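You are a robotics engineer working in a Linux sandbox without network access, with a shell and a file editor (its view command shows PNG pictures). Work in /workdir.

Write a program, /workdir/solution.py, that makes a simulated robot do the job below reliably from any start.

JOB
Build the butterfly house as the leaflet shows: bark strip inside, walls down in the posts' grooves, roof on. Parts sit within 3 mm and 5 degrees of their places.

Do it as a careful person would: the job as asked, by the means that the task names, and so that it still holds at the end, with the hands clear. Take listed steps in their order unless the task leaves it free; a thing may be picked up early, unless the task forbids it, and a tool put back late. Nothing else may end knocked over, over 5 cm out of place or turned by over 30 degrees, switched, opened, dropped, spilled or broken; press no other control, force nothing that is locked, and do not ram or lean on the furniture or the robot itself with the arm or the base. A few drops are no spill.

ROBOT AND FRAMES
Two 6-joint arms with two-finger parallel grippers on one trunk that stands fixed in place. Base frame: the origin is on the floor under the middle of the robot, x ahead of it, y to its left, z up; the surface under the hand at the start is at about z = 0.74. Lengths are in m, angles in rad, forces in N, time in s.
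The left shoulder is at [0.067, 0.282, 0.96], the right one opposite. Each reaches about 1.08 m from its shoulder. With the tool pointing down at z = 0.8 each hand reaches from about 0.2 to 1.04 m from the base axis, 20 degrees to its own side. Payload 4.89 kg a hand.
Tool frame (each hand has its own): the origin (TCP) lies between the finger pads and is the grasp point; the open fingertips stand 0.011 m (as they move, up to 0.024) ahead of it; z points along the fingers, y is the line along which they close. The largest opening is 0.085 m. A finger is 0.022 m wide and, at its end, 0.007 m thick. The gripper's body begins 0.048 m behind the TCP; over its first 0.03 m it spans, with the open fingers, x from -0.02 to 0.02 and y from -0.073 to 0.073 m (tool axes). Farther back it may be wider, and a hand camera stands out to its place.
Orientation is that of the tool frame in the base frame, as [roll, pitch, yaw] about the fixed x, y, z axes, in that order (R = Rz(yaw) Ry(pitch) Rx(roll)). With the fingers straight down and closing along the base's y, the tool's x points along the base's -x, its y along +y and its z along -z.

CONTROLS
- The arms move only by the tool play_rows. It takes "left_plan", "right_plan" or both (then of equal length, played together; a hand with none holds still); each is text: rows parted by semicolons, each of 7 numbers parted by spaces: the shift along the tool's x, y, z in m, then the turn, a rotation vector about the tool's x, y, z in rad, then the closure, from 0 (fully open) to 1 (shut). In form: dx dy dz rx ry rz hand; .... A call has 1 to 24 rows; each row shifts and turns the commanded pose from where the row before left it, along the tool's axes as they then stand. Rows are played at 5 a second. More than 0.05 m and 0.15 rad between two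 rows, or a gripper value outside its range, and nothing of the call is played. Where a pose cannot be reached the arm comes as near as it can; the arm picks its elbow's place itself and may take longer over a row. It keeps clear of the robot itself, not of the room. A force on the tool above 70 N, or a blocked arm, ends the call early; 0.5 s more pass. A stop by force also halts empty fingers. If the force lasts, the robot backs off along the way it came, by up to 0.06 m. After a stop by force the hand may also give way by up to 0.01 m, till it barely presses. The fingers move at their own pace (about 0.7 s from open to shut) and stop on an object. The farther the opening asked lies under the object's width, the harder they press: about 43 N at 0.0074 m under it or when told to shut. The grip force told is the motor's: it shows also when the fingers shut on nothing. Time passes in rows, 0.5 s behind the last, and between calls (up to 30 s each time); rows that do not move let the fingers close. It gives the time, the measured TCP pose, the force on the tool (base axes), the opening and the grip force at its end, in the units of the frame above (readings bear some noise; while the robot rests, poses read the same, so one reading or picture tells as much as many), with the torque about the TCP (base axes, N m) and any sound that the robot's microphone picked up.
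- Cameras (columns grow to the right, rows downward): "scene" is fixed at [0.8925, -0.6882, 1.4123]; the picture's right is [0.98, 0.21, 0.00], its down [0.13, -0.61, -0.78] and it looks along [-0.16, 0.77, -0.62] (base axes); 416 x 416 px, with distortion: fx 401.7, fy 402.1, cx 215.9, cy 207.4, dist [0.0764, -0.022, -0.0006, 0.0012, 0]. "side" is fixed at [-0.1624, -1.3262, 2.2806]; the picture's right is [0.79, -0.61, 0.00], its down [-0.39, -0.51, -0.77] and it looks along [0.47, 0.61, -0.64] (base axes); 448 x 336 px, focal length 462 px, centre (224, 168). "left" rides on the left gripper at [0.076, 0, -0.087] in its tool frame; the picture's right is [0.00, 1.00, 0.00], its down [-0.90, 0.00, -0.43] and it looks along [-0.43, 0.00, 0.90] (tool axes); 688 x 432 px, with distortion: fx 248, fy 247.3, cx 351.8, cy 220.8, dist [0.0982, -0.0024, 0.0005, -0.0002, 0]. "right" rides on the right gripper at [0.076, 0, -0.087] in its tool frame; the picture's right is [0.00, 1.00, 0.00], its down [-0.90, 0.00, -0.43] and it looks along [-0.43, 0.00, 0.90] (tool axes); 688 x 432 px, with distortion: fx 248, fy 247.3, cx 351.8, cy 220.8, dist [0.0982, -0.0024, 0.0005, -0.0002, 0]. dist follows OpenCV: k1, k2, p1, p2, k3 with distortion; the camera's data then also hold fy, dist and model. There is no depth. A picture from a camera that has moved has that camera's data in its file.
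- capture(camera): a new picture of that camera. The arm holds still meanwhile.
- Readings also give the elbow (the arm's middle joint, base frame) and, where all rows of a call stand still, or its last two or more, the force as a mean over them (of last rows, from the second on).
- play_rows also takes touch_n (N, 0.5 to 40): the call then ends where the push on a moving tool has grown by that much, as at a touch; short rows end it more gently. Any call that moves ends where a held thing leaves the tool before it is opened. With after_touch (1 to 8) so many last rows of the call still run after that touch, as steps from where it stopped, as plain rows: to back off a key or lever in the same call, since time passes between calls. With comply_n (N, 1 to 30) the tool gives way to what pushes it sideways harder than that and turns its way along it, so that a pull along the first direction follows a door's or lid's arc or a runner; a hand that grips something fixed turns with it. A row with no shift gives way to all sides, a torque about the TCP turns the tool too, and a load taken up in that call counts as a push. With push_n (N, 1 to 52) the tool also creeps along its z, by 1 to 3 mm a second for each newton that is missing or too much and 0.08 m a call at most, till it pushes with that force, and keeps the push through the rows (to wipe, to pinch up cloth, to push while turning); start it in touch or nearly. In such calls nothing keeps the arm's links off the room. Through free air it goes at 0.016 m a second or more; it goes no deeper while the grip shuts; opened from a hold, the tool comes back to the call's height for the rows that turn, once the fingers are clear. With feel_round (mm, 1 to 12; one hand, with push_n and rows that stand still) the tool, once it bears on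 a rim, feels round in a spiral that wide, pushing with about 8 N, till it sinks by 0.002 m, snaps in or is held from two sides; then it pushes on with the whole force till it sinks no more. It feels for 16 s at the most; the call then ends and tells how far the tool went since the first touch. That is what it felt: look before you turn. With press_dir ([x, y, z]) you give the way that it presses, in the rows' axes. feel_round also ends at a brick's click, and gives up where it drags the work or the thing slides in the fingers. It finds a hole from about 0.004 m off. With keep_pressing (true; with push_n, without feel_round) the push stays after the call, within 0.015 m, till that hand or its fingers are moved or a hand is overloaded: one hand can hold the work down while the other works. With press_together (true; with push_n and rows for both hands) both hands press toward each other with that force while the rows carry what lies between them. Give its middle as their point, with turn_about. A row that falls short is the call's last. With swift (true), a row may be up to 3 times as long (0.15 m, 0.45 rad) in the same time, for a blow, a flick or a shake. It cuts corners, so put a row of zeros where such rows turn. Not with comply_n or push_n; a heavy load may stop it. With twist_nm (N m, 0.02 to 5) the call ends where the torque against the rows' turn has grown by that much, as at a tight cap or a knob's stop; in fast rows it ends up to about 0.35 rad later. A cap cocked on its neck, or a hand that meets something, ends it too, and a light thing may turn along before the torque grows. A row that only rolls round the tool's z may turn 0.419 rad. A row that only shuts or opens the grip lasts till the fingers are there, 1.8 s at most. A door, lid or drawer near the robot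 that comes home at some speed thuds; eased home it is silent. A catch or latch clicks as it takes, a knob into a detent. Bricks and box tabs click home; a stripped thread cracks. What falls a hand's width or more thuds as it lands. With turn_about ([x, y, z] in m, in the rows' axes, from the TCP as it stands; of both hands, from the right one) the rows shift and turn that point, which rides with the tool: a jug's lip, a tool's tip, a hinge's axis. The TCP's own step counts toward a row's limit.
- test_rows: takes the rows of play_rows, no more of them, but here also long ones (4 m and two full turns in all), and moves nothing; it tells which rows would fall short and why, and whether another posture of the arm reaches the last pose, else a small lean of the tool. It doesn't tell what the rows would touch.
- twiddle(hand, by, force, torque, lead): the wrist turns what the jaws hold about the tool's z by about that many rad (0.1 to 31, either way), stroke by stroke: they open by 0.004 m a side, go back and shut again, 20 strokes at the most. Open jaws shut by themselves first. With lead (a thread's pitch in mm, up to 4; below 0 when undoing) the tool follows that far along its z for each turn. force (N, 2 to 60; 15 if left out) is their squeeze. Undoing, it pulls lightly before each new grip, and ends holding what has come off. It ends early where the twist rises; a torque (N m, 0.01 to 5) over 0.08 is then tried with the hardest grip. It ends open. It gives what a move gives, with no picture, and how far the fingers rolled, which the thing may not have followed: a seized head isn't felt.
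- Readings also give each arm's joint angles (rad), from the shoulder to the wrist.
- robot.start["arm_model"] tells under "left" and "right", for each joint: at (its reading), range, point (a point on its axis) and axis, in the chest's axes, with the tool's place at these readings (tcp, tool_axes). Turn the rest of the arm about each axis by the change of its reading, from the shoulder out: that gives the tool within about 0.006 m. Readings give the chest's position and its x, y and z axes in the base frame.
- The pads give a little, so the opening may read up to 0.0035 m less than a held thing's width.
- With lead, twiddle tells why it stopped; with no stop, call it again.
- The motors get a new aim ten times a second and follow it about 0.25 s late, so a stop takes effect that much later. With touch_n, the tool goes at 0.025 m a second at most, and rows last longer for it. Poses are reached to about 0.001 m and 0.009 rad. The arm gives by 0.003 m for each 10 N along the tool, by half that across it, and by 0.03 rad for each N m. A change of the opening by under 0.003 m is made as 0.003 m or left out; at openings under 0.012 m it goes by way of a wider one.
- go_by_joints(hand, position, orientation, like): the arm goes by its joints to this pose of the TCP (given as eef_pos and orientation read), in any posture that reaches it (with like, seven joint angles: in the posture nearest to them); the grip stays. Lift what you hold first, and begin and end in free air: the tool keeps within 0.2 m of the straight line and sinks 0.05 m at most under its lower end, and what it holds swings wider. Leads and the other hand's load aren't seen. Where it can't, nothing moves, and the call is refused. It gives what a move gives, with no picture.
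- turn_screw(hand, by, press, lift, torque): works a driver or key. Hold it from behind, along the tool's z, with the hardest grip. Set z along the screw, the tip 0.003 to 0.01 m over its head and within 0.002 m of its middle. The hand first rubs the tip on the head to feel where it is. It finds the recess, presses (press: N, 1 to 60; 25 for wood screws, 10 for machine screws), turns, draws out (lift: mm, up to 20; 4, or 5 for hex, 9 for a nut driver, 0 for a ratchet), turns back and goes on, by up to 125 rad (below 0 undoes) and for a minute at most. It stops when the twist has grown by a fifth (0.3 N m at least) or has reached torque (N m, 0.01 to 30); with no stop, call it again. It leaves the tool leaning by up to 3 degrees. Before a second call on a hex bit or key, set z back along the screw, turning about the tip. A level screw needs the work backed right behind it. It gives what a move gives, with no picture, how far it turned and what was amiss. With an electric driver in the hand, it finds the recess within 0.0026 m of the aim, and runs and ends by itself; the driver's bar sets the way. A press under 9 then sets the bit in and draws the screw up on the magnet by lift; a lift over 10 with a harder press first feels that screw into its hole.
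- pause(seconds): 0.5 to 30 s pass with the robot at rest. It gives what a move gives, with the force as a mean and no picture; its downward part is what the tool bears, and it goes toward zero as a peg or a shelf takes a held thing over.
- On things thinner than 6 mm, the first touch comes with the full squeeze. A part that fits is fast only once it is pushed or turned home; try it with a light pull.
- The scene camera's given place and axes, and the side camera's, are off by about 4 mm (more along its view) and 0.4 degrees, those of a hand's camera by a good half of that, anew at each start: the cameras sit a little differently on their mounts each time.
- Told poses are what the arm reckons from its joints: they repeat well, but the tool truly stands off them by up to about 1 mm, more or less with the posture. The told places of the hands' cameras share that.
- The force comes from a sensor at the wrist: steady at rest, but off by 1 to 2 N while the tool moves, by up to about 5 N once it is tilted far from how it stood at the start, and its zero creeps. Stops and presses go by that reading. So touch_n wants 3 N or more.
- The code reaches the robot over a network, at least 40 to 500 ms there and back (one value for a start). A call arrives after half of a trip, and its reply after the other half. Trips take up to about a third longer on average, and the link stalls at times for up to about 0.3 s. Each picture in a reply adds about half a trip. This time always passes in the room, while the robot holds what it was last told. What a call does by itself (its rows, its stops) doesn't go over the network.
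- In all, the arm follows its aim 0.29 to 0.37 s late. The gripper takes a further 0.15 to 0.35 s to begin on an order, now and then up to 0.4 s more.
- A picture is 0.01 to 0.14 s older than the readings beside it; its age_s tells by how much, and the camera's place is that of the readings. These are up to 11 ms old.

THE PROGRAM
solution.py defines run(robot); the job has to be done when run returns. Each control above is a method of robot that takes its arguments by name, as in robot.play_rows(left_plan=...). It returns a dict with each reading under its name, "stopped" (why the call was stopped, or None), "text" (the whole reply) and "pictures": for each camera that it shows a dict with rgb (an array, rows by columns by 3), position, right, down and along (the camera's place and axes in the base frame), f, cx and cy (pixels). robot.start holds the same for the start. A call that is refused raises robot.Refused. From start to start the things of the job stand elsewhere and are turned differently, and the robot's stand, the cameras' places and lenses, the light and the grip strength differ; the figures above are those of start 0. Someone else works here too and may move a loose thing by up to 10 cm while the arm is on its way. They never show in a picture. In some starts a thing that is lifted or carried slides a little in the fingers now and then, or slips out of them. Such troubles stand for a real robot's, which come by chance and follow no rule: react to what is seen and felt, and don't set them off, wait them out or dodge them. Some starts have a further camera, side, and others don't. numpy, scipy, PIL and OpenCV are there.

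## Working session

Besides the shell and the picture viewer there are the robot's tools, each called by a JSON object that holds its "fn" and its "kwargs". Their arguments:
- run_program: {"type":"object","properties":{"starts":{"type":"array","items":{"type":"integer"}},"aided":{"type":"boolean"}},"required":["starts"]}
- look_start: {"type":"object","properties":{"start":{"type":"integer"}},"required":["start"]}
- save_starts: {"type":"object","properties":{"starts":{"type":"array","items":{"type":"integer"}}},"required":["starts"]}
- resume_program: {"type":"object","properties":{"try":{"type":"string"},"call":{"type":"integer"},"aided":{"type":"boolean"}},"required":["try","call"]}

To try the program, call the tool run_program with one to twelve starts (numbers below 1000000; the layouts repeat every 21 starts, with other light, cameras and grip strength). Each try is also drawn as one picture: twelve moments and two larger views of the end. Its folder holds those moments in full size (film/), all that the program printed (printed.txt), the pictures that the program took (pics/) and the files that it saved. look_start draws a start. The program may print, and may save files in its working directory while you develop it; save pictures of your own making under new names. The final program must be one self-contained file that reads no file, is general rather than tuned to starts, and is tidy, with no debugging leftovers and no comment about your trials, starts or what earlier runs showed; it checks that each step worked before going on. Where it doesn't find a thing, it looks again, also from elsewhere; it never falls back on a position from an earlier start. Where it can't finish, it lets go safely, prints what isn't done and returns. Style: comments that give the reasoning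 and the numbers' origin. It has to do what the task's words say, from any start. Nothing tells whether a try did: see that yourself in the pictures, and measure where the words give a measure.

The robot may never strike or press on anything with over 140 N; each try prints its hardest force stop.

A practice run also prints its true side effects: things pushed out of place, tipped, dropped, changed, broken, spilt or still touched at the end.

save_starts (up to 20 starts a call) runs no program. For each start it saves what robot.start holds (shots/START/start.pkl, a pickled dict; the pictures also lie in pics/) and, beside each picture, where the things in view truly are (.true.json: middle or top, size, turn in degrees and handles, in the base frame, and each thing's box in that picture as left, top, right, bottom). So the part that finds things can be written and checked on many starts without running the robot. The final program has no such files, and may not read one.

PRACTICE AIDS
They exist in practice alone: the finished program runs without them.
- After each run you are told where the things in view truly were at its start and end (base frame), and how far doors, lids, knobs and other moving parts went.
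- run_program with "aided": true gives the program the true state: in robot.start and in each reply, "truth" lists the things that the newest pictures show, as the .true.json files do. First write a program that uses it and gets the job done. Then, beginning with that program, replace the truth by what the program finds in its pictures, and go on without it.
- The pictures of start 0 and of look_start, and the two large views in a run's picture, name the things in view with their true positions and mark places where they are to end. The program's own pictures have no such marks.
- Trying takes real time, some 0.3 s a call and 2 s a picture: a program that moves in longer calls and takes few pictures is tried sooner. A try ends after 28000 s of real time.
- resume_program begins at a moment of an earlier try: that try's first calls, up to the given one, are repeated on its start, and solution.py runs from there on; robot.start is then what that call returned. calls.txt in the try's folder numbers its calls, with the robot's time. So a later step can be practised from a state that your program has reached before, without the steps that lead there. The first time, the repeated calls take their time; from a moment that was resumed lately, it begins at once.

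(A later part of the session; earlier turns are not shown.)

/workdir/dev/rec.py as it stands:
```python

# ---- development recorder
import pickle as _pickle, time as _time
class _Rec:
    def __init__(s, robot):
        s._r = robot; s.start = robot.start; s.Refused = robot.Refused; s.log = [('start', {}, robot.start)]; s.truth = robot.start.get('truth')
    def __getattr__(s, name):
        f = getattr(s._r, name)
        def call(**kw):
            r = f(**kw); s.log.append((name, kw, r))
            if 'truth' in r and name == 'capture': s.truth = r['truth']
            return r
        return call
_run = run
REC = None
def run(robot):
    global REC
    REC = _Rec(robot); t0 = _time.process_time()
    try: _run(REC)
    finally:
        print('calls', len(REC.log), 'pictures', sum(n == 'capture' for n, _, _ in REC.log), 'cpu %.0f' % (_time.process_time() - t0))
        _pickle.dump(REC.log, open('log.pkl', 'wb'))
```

```bash
cd /workdir; ls; ls src dev runs; wc -l src/*.py; cat dev/build.sh; cat src/a_head.py src/b_parts.py
```

```text
__pycache__
dev
pics
runs
shots
solution.py
src
start0
tmp
dev:
build.sh
collect.py
data.py
feas.py
layouts.py
mini.py
mont.py
rec.py
tools.py

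runs:
003_start8
004_start8
005_start8
006_start8
007_start8
008_start8
009_start8
010_start3
011_start8
012_start8
013_start11
013_start5
014_start13
014_start16
014_start18
014_start19
014_start27
014_start35

src:
a_head.py
b_parts.py
c_kin.py
d_plan.py
e_vision.py
f_arm.py
f_insert.py
g_job.py
  129 src/a_head.py
  101 src/b_parts.py
   95 src/c_kin.py
  202 src/d_plan.py
  275 src/e_vision.py
   93 src/f_arm.py
  106 src/f_insert.py
  288 src/g_job.py
 1289 total
#!/bin/bash
cd /workdir; cat src/[a-z]_*.py > solution.py; [ "$1" = final ] || cat dev/rec.py >> solution.py; python -m py_compile solution.py && wc -l solution.py
"""Build the butterfly house with two arms and their hand cameras.

The order is the leaflet's: the bark strip into the floor board's slot, four posts with
their grooves facing each other, the blue wall, the two green ones, the yellow one, the roof.

Every part is handled in the same way. It is found by its colour in several pictures and
located to a fraction of a millimetre by fitting its edges. A planner chooses the arm and
the slant of the grip that reach both the part and its seat without touching anything.
Over the seat one more picture shows both the seat and how the part lies in the fingers.
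The fits are tighter than the arm is exact, so a part goes in tilted, one corner first.

Poses are 4 x 4 matrices in the base frame; lengths are in m and angles in rad.
"""
import itertools

import cv2
import numpy as np
from scipy.spatial import Delaunay
from scipy.spatial.transform import Rotation

MM = 0.001
DEG = np.pi / 180
UP = np.array([0.0, 0.0, 1.0])
TABLE_Z = 0.74


class Trouble(Exception):
    """A step did not work; the text says what was seen or felt."""


# ----------------------------------------------------------------------------- geometry

def shift(x=0.0, y=0.0, z=0.0):
    pose = np.eye(4)
    pose[:3, 3] = x, y, z
    return pose


def turn(x=0.0, y=0.0, z=0.0):
    """The pose that turns by this rotation vector."""
    pose = np.eye(4)
    pose[:3, :3] = Rotation.from_rotvec([x, y, z]).as_matrix()
    return pose


def twist(six):
    return shift(*six[:3]) @ turn(*six[3:])


def untwist(pose):
    return np.r_[pose[:3, 3], Rotation.from_matrix(pose[:3, :3]).as_rotvec()]


def inv(pose):
    return np.linalg.inv(pose)


def apply(pose, points):
    return points @ pose[:3, :3].T + pose[:3, 3]


def unit(vectors):
    return vectors / np.maximum(np.linalg.norm(vectors, axis=-1, keepdims=True), 1e-12)


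def between(a, b, step, turn_step=0.12):
    """Poses along the straight way from a (left out) to b."""
    way = b[:3, 3] - a[:3, 3]
    spin = untwist(inv(a) @ b)[3:]
    n = int(max(1, np.ceil(np.linalg.norm(way) / step), np.ceil(np.linalg.norm(spin) / turn_step)))
    return [shift(*way * i / n) @ a @ turn(*spin * i / n) for i in range(1, n + 1)]


class Boxes:
    """A set of boxes: the poses of their middles and their half sizes."""

    def __init__(self, poses, halves):
        self.poses = np.reshape(poses, (-1, 4, 4))
        self.halves = np.reshape(halves, (-1, 3))

    @staticmethod
    def spanning(*spans):
        """Boxes from (x0, x1, y0, y1, z0, z1) in mm."""
        spans = np.reshape(spans, (-1, 3, 2)) * MM
        return Boxes([shift(*s.mean(1)) for s in spans], np.ptp(spans, axis=2) / 2)

    @staticmethod
    def joined(sets):
        sets = [Boxes([], []), *sets]
        return Boxes(np.concatenate([s.poses for s in sets]),
                     np.concatenate([s.halves for s in sets]))

    def at(self, poses):
        """These boxes carried to one pose, or to each of several."""
        poses = np.reshape(poses, (-1, 1, 4, 4))
        return Boxes(poses @ self.poses, np.tile(self.halves, (len(poses), 1)))

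    def bounds(self):
        """Lower and upper corners of each box's upright bounding box."""
        reach = np.einsum('nij,nj->ni', np.abs(self.poses[:, :3, :3]), self.halves)
        return self.poses[:, :3, 3] - reach, self.poses[:, :3, 3] + reach

    def gap(self, other, far=0.03):
        """The least distance to the other boxes (by separating axes), at most far."""
        (low, high), (other_low, other_high) = self.bounds(), other.bounds()
        apart = np.maximum(low[:, None] - other_high, other_low - high[:, None]).max(2)
        i, j = np.nonzero(apart < far)
        if not len(i):
            return far
        a, b = self.poses[i, :3, :3].swapaxes(1, 2), other.poses[j, :3, :3].swapaxes(1, 2)
        crossed = np.cross(a[:, :, None], b[:, None]).reshape(-1, 9, 3)
        axes = unit(np.concatenate([a, b, crossed + 1e-6 * a[:, :1]], 1))
        offset = other.poses[j, :3, 3] - self.poses[i, :3, 3]
        gaps = (np.abs(axes @ offset[..., None]) - np.abs(axes @ a.swapaxes(1, 2)) @ self.halves[i, :, None]
                - np.abs(axes @ b.swapaxes(1, 2)) @ other.halves[j, :, None])
        return min(far, gaps.max(1).min())

    def hide(self, eye, points, grow=0.0):
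        """For each point: does a box, grown by this much, lie between it and the eye?"""
        hidden = np.zeros(len(points), bool)
        for pose, half in zip(inv(self.poses), self.halves + grow):
            start = apply(pose, eye)
            ray = apply(pose, points) - start
            ray[np.abs(ray) < 1e-9] = 1e-9
            a, b = (-half - start) / ray, (half - start) / ray
            enter, leave = np.minimum(a, b).max(1), np.maximum(a, b).min(1)
            hidden |= (0 < enter) & (enter < leave) & (enter < 1)
        return hidden


# ----------------------------------------------------------------------------- the kit

SAMPLE_STEP = 3 * MM  # between the points at which an edge is looked for


def rectangle(width, depth, x=0, y=0):
    return [(x + i * width / 2, y + j * depth / 2) for i, j in ((-1, -1), (1, -1), (1, 1), (-1, 1))]


def prism(outline, bottom, top):
    """The edges of an upright prism (outline anticlockwise, mm): ends, and both faces' normals."""
    corners = np.c_[outline, np.zeros(len(outline))] * MM
    ahead = np.roll(corners, -1, 0)
    sides = unit(np.cross(ahead - corners, UP))
    low, high = bottom * MM * UP, top * MM * UP
    edges = []
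    for a, b, side, before in zip(corners, ahead, sides, np.roll(sides, 1, 0)):
        edges += [(a + high, b + high, UP, side), (a + low, b + low, -UP, side),
                  (a + low, a + high, before, side)]
    return edges


def rim(outline, height):
    """The edges of a hole's mouth in a top face."""
    return [(a, b, UP, UP) for a, b, _, _ in prism(outline, 0, height)[::3]]


class Kind:
    """The shape of one kind of part. Its frame has z up and the origin under its middle.

    The first of its solids is its body. holds are the ways to grip it, each as (turn about z in
    degrees, width between the pads, height of the TCP, cost); draw is the lift that frees it.
    """

    def __init__(self, solids, edges, symmetry, holds=(), peg=None, draw=10):
        self.solids = Boxes.spanning(*solids)
        self.turns = [turn(z=2 * np.pi * k / symmetry) for k in range(symmetry)]
        self.holds, self.peg, self.draw = holds, peg, draw * MM
        # Edges are not sampled right at their ends, where others meet them.
        samples = []
        for a, b, one, other in edges:
            length = np.linalg.norm(b - a)
            for s in np.linspace(1.5 * MM, length - 1.5 * MM, max(2, int(length / SAMPLE_STEP))):
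                samples.append((a + (b - a) * s / length, (b - a) / length, one, other))
        self.points, self.tangents, self.face_a, self.face_b = np.swapaxes(samples, 0, 1)
        self.crisp = np.abs((self.face_a * self.face_b).sum(1) - 0.5) > 0.4  # square edges and rims


# All sizes are in mm, measured on the kit. Holes and slots are 15 deep and leave about 0.3 a
# side; the grooves, in a post's +x and +y faces, are 7.2 wide for walls of 6.
CORNER = 45 * MM
POST_OUTLINE = [(-12, -12), (12, -12), (12, -3.6), (5, -3.6), (5, 3.6), (12, 3.6),
                (12, 12), (3.6, 12), (3.6, 5), (-3.6, 5), (-3.6, 12), (-12, 12)]
BARK_OUTLINE = [(-18, -6), (18, -6), (20, -4), (20, 4), (18, 6), (-18, 6), (-20, 4), (-20, -4)]
BOARD = Kind([(-75, 75, -75, 75, 0, 20)],
             prism(rectangle(150, 150), 0, 20) + rim(rectangle(33.6, 10), 20)
             + [edge for x, y in rectangle(90, 90) for edge in rim(rectangle(15.6, 15.6, x, y), 20)], 2)
POST_HOLDER = Kind([(-140, 140, -35, 35, 0, 30)], prism(rectangle(280, 70), 0, 30), 2)
WALL_HOLDER = Kind([(-115, 115, -75, 75, 0, 30)], prism(rectangle(230, 150), 0, 30), 2)
# The pads reach 24 mm beyond the TCP, so each grip covers the top 20 to 30 mm of its part.
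BARK = Kind([(-20, 20, -6, 6, 15, 105), (-16.5, 16.5, -4.7, 4.7, 0, 15)],
            prism(BARK_OUTLINE, 15, 105) + prism(rectangle(33, 9.4), 0, 15)[1::3], 2,
            [(0, 12, 98, 0), (180, 12, 98, 0), (90, 40, 96, 1.5), (270, 40, 96, 1.5)], peg=(33, 9.4))
POST = Kind([(-12, 12, -12, 12, 15, 135), (-7.5, 7.5, -7.5, 7.5, 0, 15)], prism(POST_OUTLINE, 15, 135), 1,
            [(about, 24, 127, 0) for about in range(0, 360, 90)], peg=(15, 15), draw=22)
# A wall that faces the arm from far off can only be reached by its two ends.
WALL = Kind([(-39.5, 39.5, -3, 3, 0, 119)], prism(rectangle(79, 6), 0, 119), 2,
            [(0, 6, 118, 0), (180, 6, 118, 0), (90, 79, 111, 6), (270, 79, 111, 6)], draw=30)
# The roof: eaves, plug, two steps that enclose the pyramid, and the round knob.
ROOF = Kind([(-72, 72, -72, 72, 12, 18), (-41, 41, -41, 41, 0, 12), (-50, 50, -50, 50, 18, 33),
             (-28, 28, -28, 28, 33, 45), (-11, 11, -11, 11, 45, 77)], prism(rectangle(144, 144), 12, 18), 4,
            [(about, 23.7, 80, 0) for about in range(0, 360, 15)])
POSTS_IN_HOLDER = [shift(x * MM, 0, 15 * MM) for x in (-115, -60, -5, 50)]
WALL_SLOT_HEIGHT = 8 * MM


def corner_seat(k):
    """A post's seat on the board; turned like this its grooves face both neighbours."""
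    return turn(z=k * np.pi / 2) @ shift(-CORNER, -CORNER, 5 * MM)


def side_seat(k):
    """A wall's seat on the board; sides 0 and 2 run along the slot."""
    return turn(z=k * np.pi / 2) @ shift(0, -CORNER, 20 * MM)


BARK_SEAT = shift(z=5 * MM)
ROOF_SEAT = shift(z=128 * MM)  # the eaves lie on the posts, 140 over the table


class Part:
    """One thing on the table. Once it is seated it goes with the board."""

    def __init__(self, name, kind, colour, pose=None):
        self.name, self.kind, self.colour, self.pose = name, kind, colour, pose
        self.seat = None

    def boxes(self):
        return self.kind.solids.at(self.pose)
```

```bash
cd /workdir; cat src/c_kin.py src/d_plan.py
```

```text
# ----------------------------------------------------------------------------- the arm's shape

# Lengths of the links, from robot.start["arm_model"].
UPPER_ARM, FOREARM, WRIST_OUT, WRIST_AHEAD, WRIST_TO_TCP = 0.425, 0.392, 0.134, 0.1, 0.242
STRETCH = 0.808   # shoulder to wrist at the most: nearer to the full 0.817 the elbow is too slow
ROLL = 2.95       # the last joint ends at 3.05
HAND_DOWN = turn(y=np.pi)
OPEN = 0.085      # the jaws' widest opening


def hand_boxes(opening):
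    """Fingers, their linkages, body, wrist, camera and the box opposite it, in the tool frame."""
    inner = opening / MM / 2
    tip = np.interp(opening, [0.015, 0.04, 0.065, 0.085], [24, 21.5, 17, 11])
    spans = [(-20, 20, -73, 73, -100, -48), (-40, 40, -40, 40, -290, -78),
             (36, 98, -20, 20, -125, -82), (-58, -30, -20, 20, -122, -83)]
    for side in (1, -1):
        spans += [(-11, 11, side * inner, side * (inner + 13), tip - 40, tip),
                  (-16, 16, side * inner, side * (inner + 33), tip - 75, tip - 37)]
    return Boxes.spanning(*spans)


class Linkage:
    """Kinematics of one arm, with its elbow up and the tool pointing more or less down.

    A posture is (pan, wrist's radius, wrist's height, pitch, sideways lean, roll). The wrist's
    reach is a disc in radius and height, so every blend of two good postures is good too.
    """

    def __init__(self, shoulder):
        self.shoulder = np.asarray(shoulder, float)
        self.sideways = -np.sign(shoulder[1]) * WRIST_OUT

    @staticmethod
    def _plane(pan):
        zero = np.zeros_like(pan)
        return np.stack([np.cos(pan), np.sin(pan), zero], -1), np.stack([-np.sin(pan), np.cos(pan), zero], -1)

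    def postures(self, poses):
        poses = np.reshape(poses, (-1, 4, 4))
        x, z = poses[:, :3, 0], poses[:, :3, 2]
        centre = poses[:, :3, 3] - WRIST_TO_TCP * z - self.shoulder
        distance = np.maximum(np.hypot(centre[:, 0], centre[:, 1]), WRIST_OUT)
        pan = np.arctan2(centre[:, 1], centre[:, 0]) - np.arcsin(self.sideways / distance)
        out, left = self._plane(pan)
        ahead = unit(np.cross(z, left))
        wrist = centre - WRIST_AHEAD * ahead
        return np.stack([pan, (wrist * out).sum(1), wrist[:, 2], np.arctan2(ahead[:, 2], (ahead * out).sum(1)),
                         np.arcsin((z * left).sum(1)),
                         np.arctan2((x * np.cross(ahead, z)).sum(1), -(x * ahead).sum(1))], 1)

    def _joints(self, postures):
        pan, radius, height, pitch = postures.T[:4]
        out, left = self._plane(pan)
        wrist = self.shoulder + radius[:, None] * out + height[:, None] * UP
        ahead = np.cos(pitch)[:, None] * out + np.sin(pitch)[:, None] * UP
        return out, left, wrist, ahead

    def poses(self, postures):
        postures = np.reshape(postures, (-1, 6))
        _, left, wrist, ahead = self._joints(postures)
        lean, roll = postures[:, 4:5], postures[:, 5:6]
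        z = np.cos(lean) * np.cross(left, ahead) + np.sin(lean) * left
        x = np.sin(roll) * np.cross(ahead, z) - np.cos(roll) * ahead
        tcp = wrist + self.sideways * left + WRIST_AHEAD * ahead + WRIST_TO_TCP * z
        return self._frames(x, np.cross(z, x), z, tcp)

    @staticmethod
    def _frames(x, y, z, origin):
        frames = np.tile(np.eye(4), (len(x), 1, 1))
        frames[:, :3] = np.stack([x, y, z, origin], -1)
        return frames

    def spare(self, poses):
        """How much reach is left at the worst of these neighbouring poses; below 0: none."""
        postures = self.postures(poses)
        roll = postures[:, 5]
        if np.abs(roll).max() > ROLL or np.ptp(roll) > np.pi or np.abs(postures[:, 3:5]).max() > 65 * DEG:
            return -1.0
        return STRETCH - np.hypot(postures[:, 1], postures[:, 2]).max()

    def boxes(self, poses):
        """The wrist's housings and the forearm at these tool poses."""
        postures = self.postures(poses)
        out, left, wrist, ahead = self._joints(postures)
        stretch = np.clip(np.hypot(postures[:, 1], postures[:, 2]), 0.1, UPPER_ARM + FOREARM)
        slope = np.arctan2(postures[:, 2], postures[:, 1]) - np.arccos(
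            np.clip((stretch ** 2 + FOREARM ** 2 - UPPER_ARM ** 2) / (2 * stretch * FOREARM), -1, 1))
        along = np.cos(slope)[:, None] * out + np.sin(slope)[:, None] * UP
        housing = self._frames(ahead, left, np.cross(ahead, left), wrist + self.sideways * left + 0.04 * ahead)
        forearm = self._frames(along, left, np.cross(along, left),
                               wrist + self.sideways / 4 * left - 0.17 * along)
        return Boxes(np.r_[housing, forearm], np.repeat([(0.1, 0.055, 0.055), (0.22, 0.085, 0.055)], len(out), 0))


# ----------------------------------------------------------------------------- planning

TABLE = Boxes([shift(1.0, 0.0, TABLE_Z - 0.1)], [(0.6, 1.5, 0.1)])
MARGIN = 4 * MM        # least gap between the robot and a thing that it isn't to touch
SLACK = 10 * MM        # the jaws are this much wider than a part while they pass over it
STAND_OFF = 65 * MM    # a part is looked at from this far back along the fingers
STAGING_COST = 12      # dearer plans give way to setting the part down and gripping it anew
PEG_RISE = 2.1 * MM    # a tilted peg's far edges stand this much over its lowest corner
WALL_TILT = 4.5 * DEG  # lifts one end of a wall by 6 mm


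class Entry:
    """The way into a seat: the part leans so that one corner of its lower end goes in first.

    side gives the signs of that corner's x and y. Poses are the part's, in the seat's frame.
    """

    def __init__(self, kind, side):
        self.side = np.array(side, float)
        if kind.peg:
            size = np.array(kind.peg) * MM
            self.tilt, self.depth = np.arcsin(PEG_RISE / size), 15 * MM
        elif kind is WALL:
            size = np.array([79, 0]) * MM
            self.tilt, self.depth = np.array([WALL_TILT, 0]), 120 * MM
        else:
            size = np.zeros(2)
            self.tilt, self.depth = np.zeros(2), 12 * MM
        self.hover = (30 if kind.peg else 16) * MM  # height over the mouth for the last look
        self.corner = np.r_[self.side * size / 2, 0]

    def pose(self, height, out=0.0, lean=1.0):
        """The corner this high over the mouth and this far outward of its own place."""
        tilt = lean * self.side * self.tilt
        return (shift(*self.corner + np.r_[self.side * out, self.depth + height])
                @ turn(-tilt[1], tilt[0]) @ shift(*-self.corner))


def entries(kind):
    """The ways in, each with a cost. A post pushes the loose board a little on its way in;
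    along the board's diagonal that doesn't turn it, and pulling is steadier than shoving."""
    if kind is POST:
        sides = {(-1, -1): 0, (1, 1): 0.3, (1, -1): 1, (-1, 1): 1}
    elif kind is BARK:
        sides = dict.fromkeys(rectangle(2, 2), 0)
    elif kind is WALL:
        sides = {(1, 0): 0, (-1, 0): 0}
    else:
        sides = {(0, 0): 0}
    return [(Entry(kind, side), cost) for side, cost in sides.items()]


class Grip:
    """The tool's pose in a part's frame, and the part's width between the pads."""

    def __init__(self, pose, width, cost=0.0):
        self.pose, self.width, self.cost = pose, width, cost
        self.opening = min(width + SLACK, OPEN)
        # Fingers on a wall's ends would meet the posts; it is let go this high and slides home.
        self.early = 30 * MM if width > 0.07 else 0.0


def grips(kind):
    """Grips on a part's top end. The pads lie flat on two faces and the hand may slant about
    the line between them, which lengthens the reach by up to 0.16 m. A slant of about 15
    degrees with the camera underneath gives the best view of the part's lower end."""
    for (about, width, height, cost), slant in itertools.product(kind.holds, range(-50, 51, 5)):
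        pose = shift(z=height * MM) @ turn(z=about * DEG) @ turn(y=-slant * DEG) @ HAND_DOWN
        yield Grip(pose, width * MM, cost + ((slant - 15) / 30) ** 2 + (slant < 0))


class Planner:
    """Checks an arm's poses against its reach and against the things on the table.

    The leaflet and the tins are not among those things: they stand behind the parts and the
    leaflet leans away, while at that distance a hand can only come from the robot's side.
    """

    def __init__(self, linkage, things):
        self.linkage = linkage
        self.things = Boxes.joined([thing.boxes() for thing in things])
        self.room = Boxes.joined([self.things, TABLE])

    def gap(self, poses, opening, load=None):
        moving = Boxes.joined([hand_boxes(opening)] + ([load] if load else []))
        return Boxes.joined([moving.at(poses), self.linkage.boxes(poses)]).gap(self.room)

    def route(self, start, goal, opening, load=None):
        """Poses from start to goal: up, over the top of everything, and down. None if blocked."""
        ends = self.linkage.postures([start, goal])
        moving = Boxes.joined([hand_boxes(opening)] + ([load] if load else []))
        ceiling = max(self.things.bounds()[1][:, 2].max(initial=0), TABLE_Z + 0.15) + 0.02
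        for extra in np.arange(0, 0.16, 0.03):
            tops = ends.copy()
            for top, pose in zip(tops, (start, goal)):
                top[2] += max(0, ceiling + extra - moving.at(pose).bounds()[0][:, 2].min())
                top[1] = min(top[1], np.sqrt(STRETCH ** 2 - top[2] ** 2))
            rise, over, fall = (self.linkage.poses(np.linspace(a, b, 2 + int(np.abs((b - a) / [
                0.015, 0.012, 0.012, 0.04, 0.04, 0.06]).max()))) for a, b in zip([ends[0], *tops], [*tops, ends[1]]))
            if moving.at(over).bounds()[0][:, 2].min() > ceiling - 0.005:
                poses = np.r_[rise[1:], over[1:], fall[1:]]
                # An end may itself be nearer to something than MARGIN; no way can mend that.
                needed = min(MARGIN, self.gap([start, goal], opening, load) - 1 * MM)
                return poses if self.gap(poses, opening, load) >= needed else None
        return None

    def cost(self, poses, opening):
        """Less reach to spare and narrower gaps cost more; inf if it can't be done."""
        spare = self.linkage.spare(poses)
        if spare < 0:
            return np.inf
        gap = self.gap(poses, opening)
        if gap < MARGIN:
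            return np.inf
        return max(0, 1 - spare / 0.02) + max(0, 1 - gap / 0.012)

    def pick_cost(self, kind, pose, grip):
        """Of taking a part from this pose, or of setting it down there."""
        tool = pose @ grip.pose
        return self._leave_cost(tool, grip, shift(z=kind.draw) @ tool)

    def _leave_cost(self, tool, grip, *more):
        """Of the way between a part and the stand-off, where the jaws open wide for the camera."""
        back = tool @ shift(z=-STAND_OFF)
        cost = self.cost([tool, tool @ shift(z=-STAND_OFF / 2), back, *more], grip.opening)
        return cost if np.isinf(cost) or self.gap([back], OPEN) > MARGIN else np.inf

    def seat_cost(self, kind, seat, grip):
        """The cheapest (cost, turn, entry) for this grip, over the part's equal turns."""
        best = (np.inf, None, None)
        for spin in kind.turns:
            cost = self._leave_cost(seat @ spin @ shift(z=grip.early) @ grip.pose, grip)
            for entry, extra in entries(kind):
                if cost + extra < best[0]:
                    way = [entry.pose(entry.hover), entry.pose(-4 * MM), entry.pose(-8 * MM, lean=0)]
                    total = cost + extra + self.cost(seat @ spin @ way @ grip.pose, grip.width)
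                    if total < best[0]:
                        best = (total, spin, entry)
        return best


class Plan:
    """Who takes which part how, and the seat (in the board's frame) or table pose it goes to."""

    def __init__(self, cost=np.inf, part=None, arm=None, grip=None, seat=None, entry=None, spot=None):
        self.cost, self.part, self.arm, self.grip = cost, part, arm, grip
        self.seat, self.entry, self.spot = seat, entry, spot


def direct_plan(arms, part, seat, board, things):
    """The cheapest way to take a part from where it is straight to a seat."""
    best = Plan()
    for arm in arms:
        planner = Planner(arm.linkage, things)
        for grip in sorted(grips(part.kind), key=lambda grip: grip.cost):
            if grip.cost >= best.cost:
                break
            cost = grip.cost + planner.pick_cost(part.kind, part.pose, grip)
            if cost < best.cost:
                more, spin, entry = planner.seat_cost(part.kind, board.pose @ seat, grip)
                if cost + more < best.cost:
                    best = Plan(cost + more, part, arm, grip, seat @ spin, entry)
    return best


def free_spots(things):
    """Places on the table well clear of all things. They lie among them, so not off the table."""
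    corners = np.concatenate([apply(t.pose, t.kind.points)[:, :2] for t in things])
    spots = np.mgrid[0.5:1.0:0.02, -0.4:0.4:0.02].reshape(2, -1).T
    spots = spots[Delaunay(corners).find_simplex(spots) >= 0]
    boxes = Boxes.joined([t.boxes() for t in things])
    pillar = Boxes.spanning((-1, 1, -1, 1, 0, 200))
    room = np.array([pillar.at(shift(x, y, TABLE_Z)).gap(boxes, 0.07) for x, y in spots])
    chosen = []
    for spot in spots[room > 0.035][np.argsort(np.linalg.norm(spots - (0.7, 0), axis=1)[room > 0.035]
                                               - 4 * room[room > 0.035])]:
        if all(np.linalg.norm(spot - other) > 0.06 for other in chosen):
            chosen.append(spot)
    return chosen[:6]


def staging_plan(arms, part, seat, board, things):
    """A way to stand a part on the table where another grip or the other arm can carry on."""
    planners = [Planner(arm.linkage, things) for arm in arms]
    picks = [(grip.cost + planner.pick_cost(part.kind, part.pose, grip), arm, planner, grip)
             for arm, planner in zip(arms, planners) for grip in grips(part.kind)]
    picks = sorted((pick for pick in picks if np.isfinite(pick[0])), key=lambda pick: pick[0])[:40]
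    best = Plan()
    for (x, y), yaw in itertools.product(free_spots(things), np.arange(0, 360 / len(part.kind.turns), 30)):
        spot = shift(x, y, TABLE_Z) @ turn(z=yaw * DEG)
        first = Plan()
        for (cost, arm, planner, grip), spin in itertools.product(picks, part.kind.turns):
            if cost < min(first.cost, best.cost):
                cost += planner.pick_cost(part.kind, spot @ spin, grip)
                if cost < first.cost:
                    first = Plan(cost, part, arm, grip, spot=spot @ spin)
        if first.cost < best.cost:
            first.cost += direct_plan(arms, Part(part.name, part.kind, part.colour, spot), seat, board, things).cost
            best = min(best, first, key=lambda plan: plan.cost)
    return best
```

```bash
cd /workdir; cat src/e_vision.py
```

```text
# ----------------------------------------------------------------------------- pictures

# Colours as log(R/G), log(G/B) and log brightness with the table's grey taken as 1:
# the middle of each, then its spread over light and shade.
COLOURS = {
    'grey': ((0.0, 0.0, 0.0), (0.03, 0.03, 0.6)),
    'black': ((0.02, 0.02, -1.4), (0.08, 0.08, 0.3)),
    'white': ((0.055, 0.09, 0.0), (0.035, 0.045, 0.6)),
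    'tan': ((0.19, 0.34, 0.0), (0.045, 0.07, 0.4)),
    'orange': ((0.34, 0.38, -0.05), (0.055, 0.07, 0.3)),
    'brown': ((0.35, 0.32, -1.15), (0.08, 0.09, 0.35)),
    'red': ((0.85, 0.12, -0.3), (0.2, 0.07, 0.4)),
    'yellow': ((0.25, 1.0, -0.25), (0.1, 0.25, 0.4)),
    'green': ((-0.44, 0.4, -0.45), (0.12, 0.1, 0.4)),
    'blue': ((-0.33, -0.37, -0.35), (0.1, 0.1, 0.4)),
}


def sample(image, pixels):
    """The image's values at these places (column, row), between pixels too."""
    flat = np.reshape(pixels, (-1, 2)).astype(np.float32)
    rows = np.resize(flat, (len(flat) // 512 + 1, 512, 2))
    values = cv2.remap(image, rows, None, cv2.INTER_LINEAR, borderMode=cv2.BORDER_REPLICATE)
    return values.reshape(-1, *image.shape[2:])[:len(flat)].reshape(pixels.shape[:-1] + image.shape[2:])


class Picture:
    """A picture of a hand camera, with the hand as it stood."""

    def __init__(self, shot, arm):
        self.arm, self.tool = arm, arm.pose
        self.hand = hand_boxes(arm.opening).at(arm.pose)
        u, _, v = np.linalg.svd(np.column_stack([shot['right'], shot['down'], shot['along']]))
        self.told = shift(*shot['position'])
        self.told[:3, :3] = u @ v
        self.focal = np.array([shot['f'], shot.get('fy', shot['f'])])
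        self.centre = np.array([shot['cx'], shot['cy']]) - 0.5
        self.distortion = np.array(shot.get('dist', np.zeros(5)), float)
        rgb = shot['rgb'].astype(np.float32)
        self.size = np.array(rgb.shape[1::-1])
        self.clear = self._clear_of_hand()
        self.rgb = cv2.GaussianBlur(rgb / self._table_colour(rgb), (0, 0), 0.6)
        red, green, blue = np.moveaxis(np.log(self.rgb + 0.08), -1, 0)
        tone = np.stack([red - green, green - blue, (red + green + blue) / 3], -1)
        likeness = {name: np.exp(-0.5 * (((tone - middle) / spread) ** 2).sum(-1))
                    for name, (middle, spread) in COLOURS.items()}
        total = sum(likeness.values()) + 1e-4  # the small rest stands for any other colour
        self.share = {name: (value / total).astype(np.float32) for name, value in likeness.items()}

    @property
    def camera(self):
        return self.told @ self.arm.mount

    def project(self, points, camera=None):
        """Pixels of base-frame points; what is behind or far beside the camera lands outside."""
        local = apply(inv(self.camera if camera is None else camera), points)
        x, y = np.moveaxis(np.clip(local[..., :2] / np.maximum(local[..., 2:], 1e-4), -2.5, 2.5), -1, 0)
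        k1, k2, p1, p2, k3 = self.distortion
        r2 = x * x + y * y
        radial = 1 + r2 * (k1 + r2 * (k2 + r2 * k3))
        return np.stack([x * radial + 2 * p1 * x * y + p2 * (r2 + 2 * x * x),
                         y * radial + 2 * p2 * x * y + p1 * (r2 + 2 * y * y)], -1) * self.focal + self.centre

    def shows(self, points):
        """Which points are in the picture and not behind the hand."""
        pixels = self.project(points)
        shown = ((pixels > 4) & (pixels < self.size - 5)).all(1)
        shown[shown] = ~self.hand.hide(self.camera[:3, 3], points[shown])
        return shown

    def _clear_of_hand(self):
        """An image that is 1 where the camera sees past the hand and 0 there and at the border."""
        pixels = np.moveaxis(np.mgrid[1.5:self.size[1]:4, 1.5:self.size[0]:4][::-1], 0, -1)
        rays = cv2.undistortPoints((pixels.reshape(-1, 1, 2) - self.centre) / self.focal, np.eye(3), self.distortion)
        shown = self.shows(apply(self.camera, np.c_[rays[:, 0], np.ones(len(rays))]))
        return cv2.resize(shown.reshape(pixels.shape[:2]).astype(np.float32), tuple(self.size.tolist()))

    def _table_colour(self, rgb):
        """The table is grey, so its colour takes out the light's strength and cast."""
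        points = np.mgrid[0.62:1.1:0.01, -0.7:0.7:0.01, TABLE_Z:1:1].reshape(3, -1).T
        colours = sample(rgb, self.project(points[self.shows(points)])) + 1
        grey = colours[(colours.max(1) < 1.35 * colours.min(1)) & (colours.min(1) > 40)]
        return np.median(grey if len(grey) > 20 else rgb.reshape(-1, 3), 0)


def search(pictures, colour, footprint, heights, near=None, count=1):
    """Where an upright block of this colour and footprint stands: [(score, x, y, yaw)], best first.

    A point inside the block has its colour in every picture. A picture that shows the table or
    a flat thing there speaks strongly against it; any other colour may just stand in front.
    These votes are summed over the heights, mapped on the table and matched with the footprint.
    """
    cell = 3 * MM
    x0, x1, y0, y1 = (0.5, 1.15, -0.75, 0.75) if near is None else np.repeat(near[:2], 2) + [-0.28, 0.28, -0.28, 0.28]
    grid = np.moveaxis(np.mgrid[x0:x1:cell, y0:y1:cell], 0, -1)
    votes = np.zeros((grid.size // 2, 2), np.float32)
    for picture in pictures:
        own = picture.share[colour]
        low = sum(picture.share[name] for name in ('grey', 'tan', 'orange', 'red') if name != colour)
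        say = np.dstack([own, own + 3 * low + 0.3 * (1 - own - low)]) * picture.clear[..., None]
        for height in heights:
            points = np.c_[grid.reshape(-1, 2), np.full(len(votes), TABLE_Z + height)]
            votes += sample(say, picture.project(points)) / len(heights)
    found = (votes[:, 0] / (votes[:, 1] + 0.07 * len(pictures))).reshape(grid.shape[:2])
    half, border = np.array(footprint) / 2, 12 * MM
    reach = int((np.linalg.norm(half) + 2 * border) / cell)
    offsets = np.moveaxis(np.mgrid[-reach:reach + 1, -reach:reach + 1], 0, -1) * cell
    yaws = np.arange(0, 90 if half[0] == half[1] else 180, 4) * DEG
    scores = []
    for yaw in yaws:
        beyond = (np.abs(offsets @ turn(z=yaw)[:2, :2]) - half).max(-1)
        inside, ring = np.clip(0.5 - beyond / cell, 0, 1), (beyond > cell) & (beyond < cell + border)
        scores.append(cv2.filter2D(found, -1, inside / inside.sum() - ring / ring.sum(),
                                   borderType=cv2.BORDER_CONSTANT))
    best, which = np.max(scores, 0), np.argmax(scores, 0)
    places = []
    for _ in range(count):
        i = np.unravel_index(best.argmax(), best.shape)
        places.append((best[i], *grid[i], yaws[which[i]]))
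        best[np.linalg.norm(grid - grid[i], axis=-1) < max(half.max(), 0.03)] = -1
    return places


class Trace:
    """A part's visible edges in one picture, and the picture's own edges near each of them.

    For each sample point: offsets (px, along the edge's normal) and strengths (0 to 1) of up to
    four edges in the picture, and slope, the px by which it moves per m of the point's motion.
    """

    def __init__(self, picture, part, blockers, window):
        kind, eye, axes = part.kind, picture.camera[:3, 3], part.pose[:3, :3]
        points = apply(part.pose, kind.points)
        a, b = kind.face_a @ axes.T, kind.face_b @ axes.T
        facing_a, facing_b = ((face * unit(eye - points)).sum(1) for face in (a, b))
        outline = facing_a * facing_b < 0
        # A face seen nearly edge-on blurs its two edges into one; only the outer one is kept.
        keep = (outline | kind.crisp & (np.minimum(facing_a, facing_b) > 0.12)) & picture.shows(points)
        pixels = picture.project(points)
        motion = np.stack([picture.project(points + 0.1 * MM * axis) - pixels for axis in np.eye(3)], -1) / (0.1 * MM)
        along = np.einsum('nij,nj->ni', motion, kind.tangents @ axes.T)
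        # Where the view crowds the samples, they are thinned out evenly to one in 2 px.
        keep &= np.linalg.norm(along, axis=1) * SAMPLE_STEP / 2 > np.arange(len(points)) * 0.618 % 1
        keep[keep] = ~(blockers.hide(eye, points[keep], 1 * MM) | part.boxes().hide(eye, points[keep], -1 * MM))
        self.points, self.pixels, self.outline = points[keep], pixels[keep], outline[keep]
        motion, along = motion[keep], unit(along[keep])
        outward = np.where((facing_a > facing_b)[:, None], b, a)[keep]
        self.normal = along[:, ::-1] * [1, -1]
        self.normal[np.einsum('ni,nij,nj->n', self.normal, motion, outward) < 0] *= -1
        self.slope = np.einsum('ni,nij->nj', self.normal, motion)

        steps = np.arange(-window - 2, window + 2.1, 0.5)
        line = self.pixels[:, None] + steps[:, None] * self.normal[:, None]
        rgb = sum(sample(picture.rgb, line + k * along[:, None]) for k in (-1.2, 0, 1.2)) / 3
        own = sample(picture.share[part.colour], line)
        change = np.linalg.norm(rgb[:, 2:] - rgb[:, :-2], axis=-1)
        before, here, after = change[:, 2:-4], change[:, 3:-3], change[:, 4:-2]
        inner, outer = own[:, :-8], own[:, 8:]  # the part's colour 2 px to either side
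        coloured = np.where(self.outline[:, None], inner * (1 - 0.5 * outer), np.maximum(inner, outer))
        strength = (here >= before) * (here > after) * here ** 2 / (here ** 2 + 0.06 ** 2) * (0.15 + 0.85 * coloured)
        offset = steps[4:-4] + 0.25 * (after - before) / np.maximum(2 * here - before - after, 1e-6)
        strongest = np.argsort(-strength, 1)[:, :4]
        self.strengths = np.take_along_axis(strength, strongest, 1)
        self.offsets = np.take_along_axis(np.clip(offset, -99, 99), strongest, 1)

    def rows(self, frame):
        """px per unit of a twist of the part about this frame."""
        slope = self.slope @ frame[:3, :3]
        return np.c_[slope, np.cross(apply(inv(frame), self.points), slope)]


def matches(offsets, strengths, predicted, width):
    """For each sample the offset of the edge that suits the prediction best, and how well."""
    value = strengths * np.exp(-0.5 * ((offsets - predicted[:, None]) / width) ** 2)
    best = np.arange(len(value)), value.argmax(1)
    return offsets[best], value[best]


def solve(rows, traces, start, widths):
    """Robust least squares for unknowns of unit prior spread that stand at start now.

    Samples of one edge share their errors, so each counts as good to 1 px only.
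    """
    offsets, strengths = (np.concatenate([getattr(t, name) for t in traces]) for name in ('offsets', 'strengths'))
    step = np.zeros(len(start))
    for width in widths:
        offset, weight = matches(offsets, strengths, rows @ step, width)
        step = np.linalg.solve((rows.T * weight) @ rows + np.eye(len(step)), rows.T @ (weight * offset) - start)
    return step


def fit(pictures, parts, things, spread, frame=None):
    """Move these parts, as one body, till their edges lie on the pictures' edges.

    spread is how far off they may be (three shifts, three turns) in the axes of frame, by
    default the base's at the first part. Gives the share of their edges that was found.
    """
    frame = shift(*parts[0].pose[:3, 3]) if frame is None else frame
    spread, first = np.array(spread), [part.pose for part in parts]
    blockers = [Boxes.joined([t.boxes() for t in things if t is not part]) for part in parts]
    random = np.random.default_rng(0)
    state, support = np.zeros(6), 0.0
    for window in (16, 6, 3):
        traces = [Trace(picture, part, others, window)
                  for picture in pictures for part, others in zip(parts, blockers)]
        if sum(len(t.points) for t in traces) < 12:
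            return 0.0
        rows = np.concatenate([t.rows(frame) for t in traces]) * spread
        offsets, strengths = (np.concatenate([getattr(t, name) for t in traces]) for name in ('offsets', 'strengths'))
        if window == 16:
            # Parallel edges lie close together, so whole poses are tried first, ever nearer to the best.
            some = random.permutation(len(rows))[:250]
            tries = np.zeros((30, 6))
            for scatter, width in ((1.2, 2.0), (0.5, 1.4), (0.2, 1.0)):
                tries = np.r_[tries, np.repeat(tries, 40, 0) + scatter * random.normal(size=(1200, 6))]
                miss = (tries @ rows[some].T)[..., None] - offsets[some]
                score = (strengths[some] * np.exp(-0.5 * (miss / width) ** 2)).max(2).mean(1)
                tries = tries[np.argsort(0.002 * (tries ** 2).sum(1) - score)[:30]]
            state = tries[0]
        else:
            step = solve(rows, traces, state, (1.5, 1.2, 1.0, 0.8) if window == 6 else (0.8, 0.7, 0.7))
            support = matches(offsets, strengths, rows @ step, 1.0)[1].mean()
            state = state + step
        for part, pose in zip(parts, first):
            part.pose = frame @ twist(state * spread) @ inv(frame) @ pose
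    return support


def turn_to_grooves(pictures, post, things):
    """Turn a post's pose by quarters so that its grooves are where its top shows two notches."""
    sides = np.array([(1, 0), (0, 1), (-1, 0), (0, -1), (0, 0)])
    points = apply(post.pose, np.c_[sides * 8.5, np.full(5, 135)] * MM)
    others = Boxes.joined([t.boxes() for t in things if t is not post])
    notch = np.zeros(4)
    for picture in pictures:
        eye = picture.camera[:3, 3]
        if picture.shows(points).all() and not others.hide(eye, points).any():
            colours = sample(picture.rgb, picture.project(points))
            # The nearer and the more square-on the top is seen, the more the picture counts.
            weight = max(0, (eye - points[4]) @ post.pose[:3, 2]) / np.linalg.norm(eye - points[4]) ** 3
            notch += weight * np.linalg.norm(colours[:4] - colours[4], axis=1)
    post.pose = post.pose @ turn(z=(notch + np.roll(notch, -1)).argmax() * np.pi / 2)


def calibrate(pictures, parts, things):
    """Find how the cameras sit on their mounts, along with these parts' places on the table.

    The pictures must be taken with the hands turned in different ways.
    """
    arms = list(dict.fromkeys(picture.arm for picture in pictures))
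    spreads = np.array([[2 * MM, 2 * MM, 4 * MM] + [0.3 * DEG] * 3] * len(arms)  # mounts, as stated
                       + [[0.4 * MM] * 3 + [0.03 * DEG] * 3] * len(pictures)   # the arm's own error
                       + [[5 * MM, 5 * MM, 0, 0, 0, 5 * DEG]] * len(parts))
    state = np.zeros_like(spreads)
    state[:len(arms)] = [untwist(arm.mount) for arm in arms] / spreads[:len(arms)]
    told, first = [picture.told for picture in pictures], [part.pose for part in parts]
    for window, widths in ((9, (4, 3, 2, 1.5)), (4, (1.5, 1.2, 1.0)), (3, (0.8, 0.7))):
        traces, rows = [], []
        for (i, picture), (j, part) in itertools.product(enumerate(pictures), enumerate(parts)):
            trace = Trace(picture, part, Boxes.joined([t.boxes() for t in things if t is not part]), window)
            row = np.zeros((len(trace.points), *spreads.shape))
            row[:, arms.index(picture.arm)] = row[:, len(arms) + i] = -trace.rows(picture.camera)
            row[:, len(arms) + len(pictures) + j] = trace.rows(part.pose)
            traces.append(trace)
            rows.append((row * spreads).reshape(-1, spreads.size))
        state += solve(np.concatenate(rows), traces, state.ravel(), widths).reshape(-1, 6)
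        twists = iter(map(twist, state * spreads))
        for arm in arms:
            arm.mount = next(twists)
        for picture, pose in zip(pictures, told):
            picture.told = pose @ next(twists)
        for part, pose in zip(parts, first):
            part.pose = pose @ next(twists)
```

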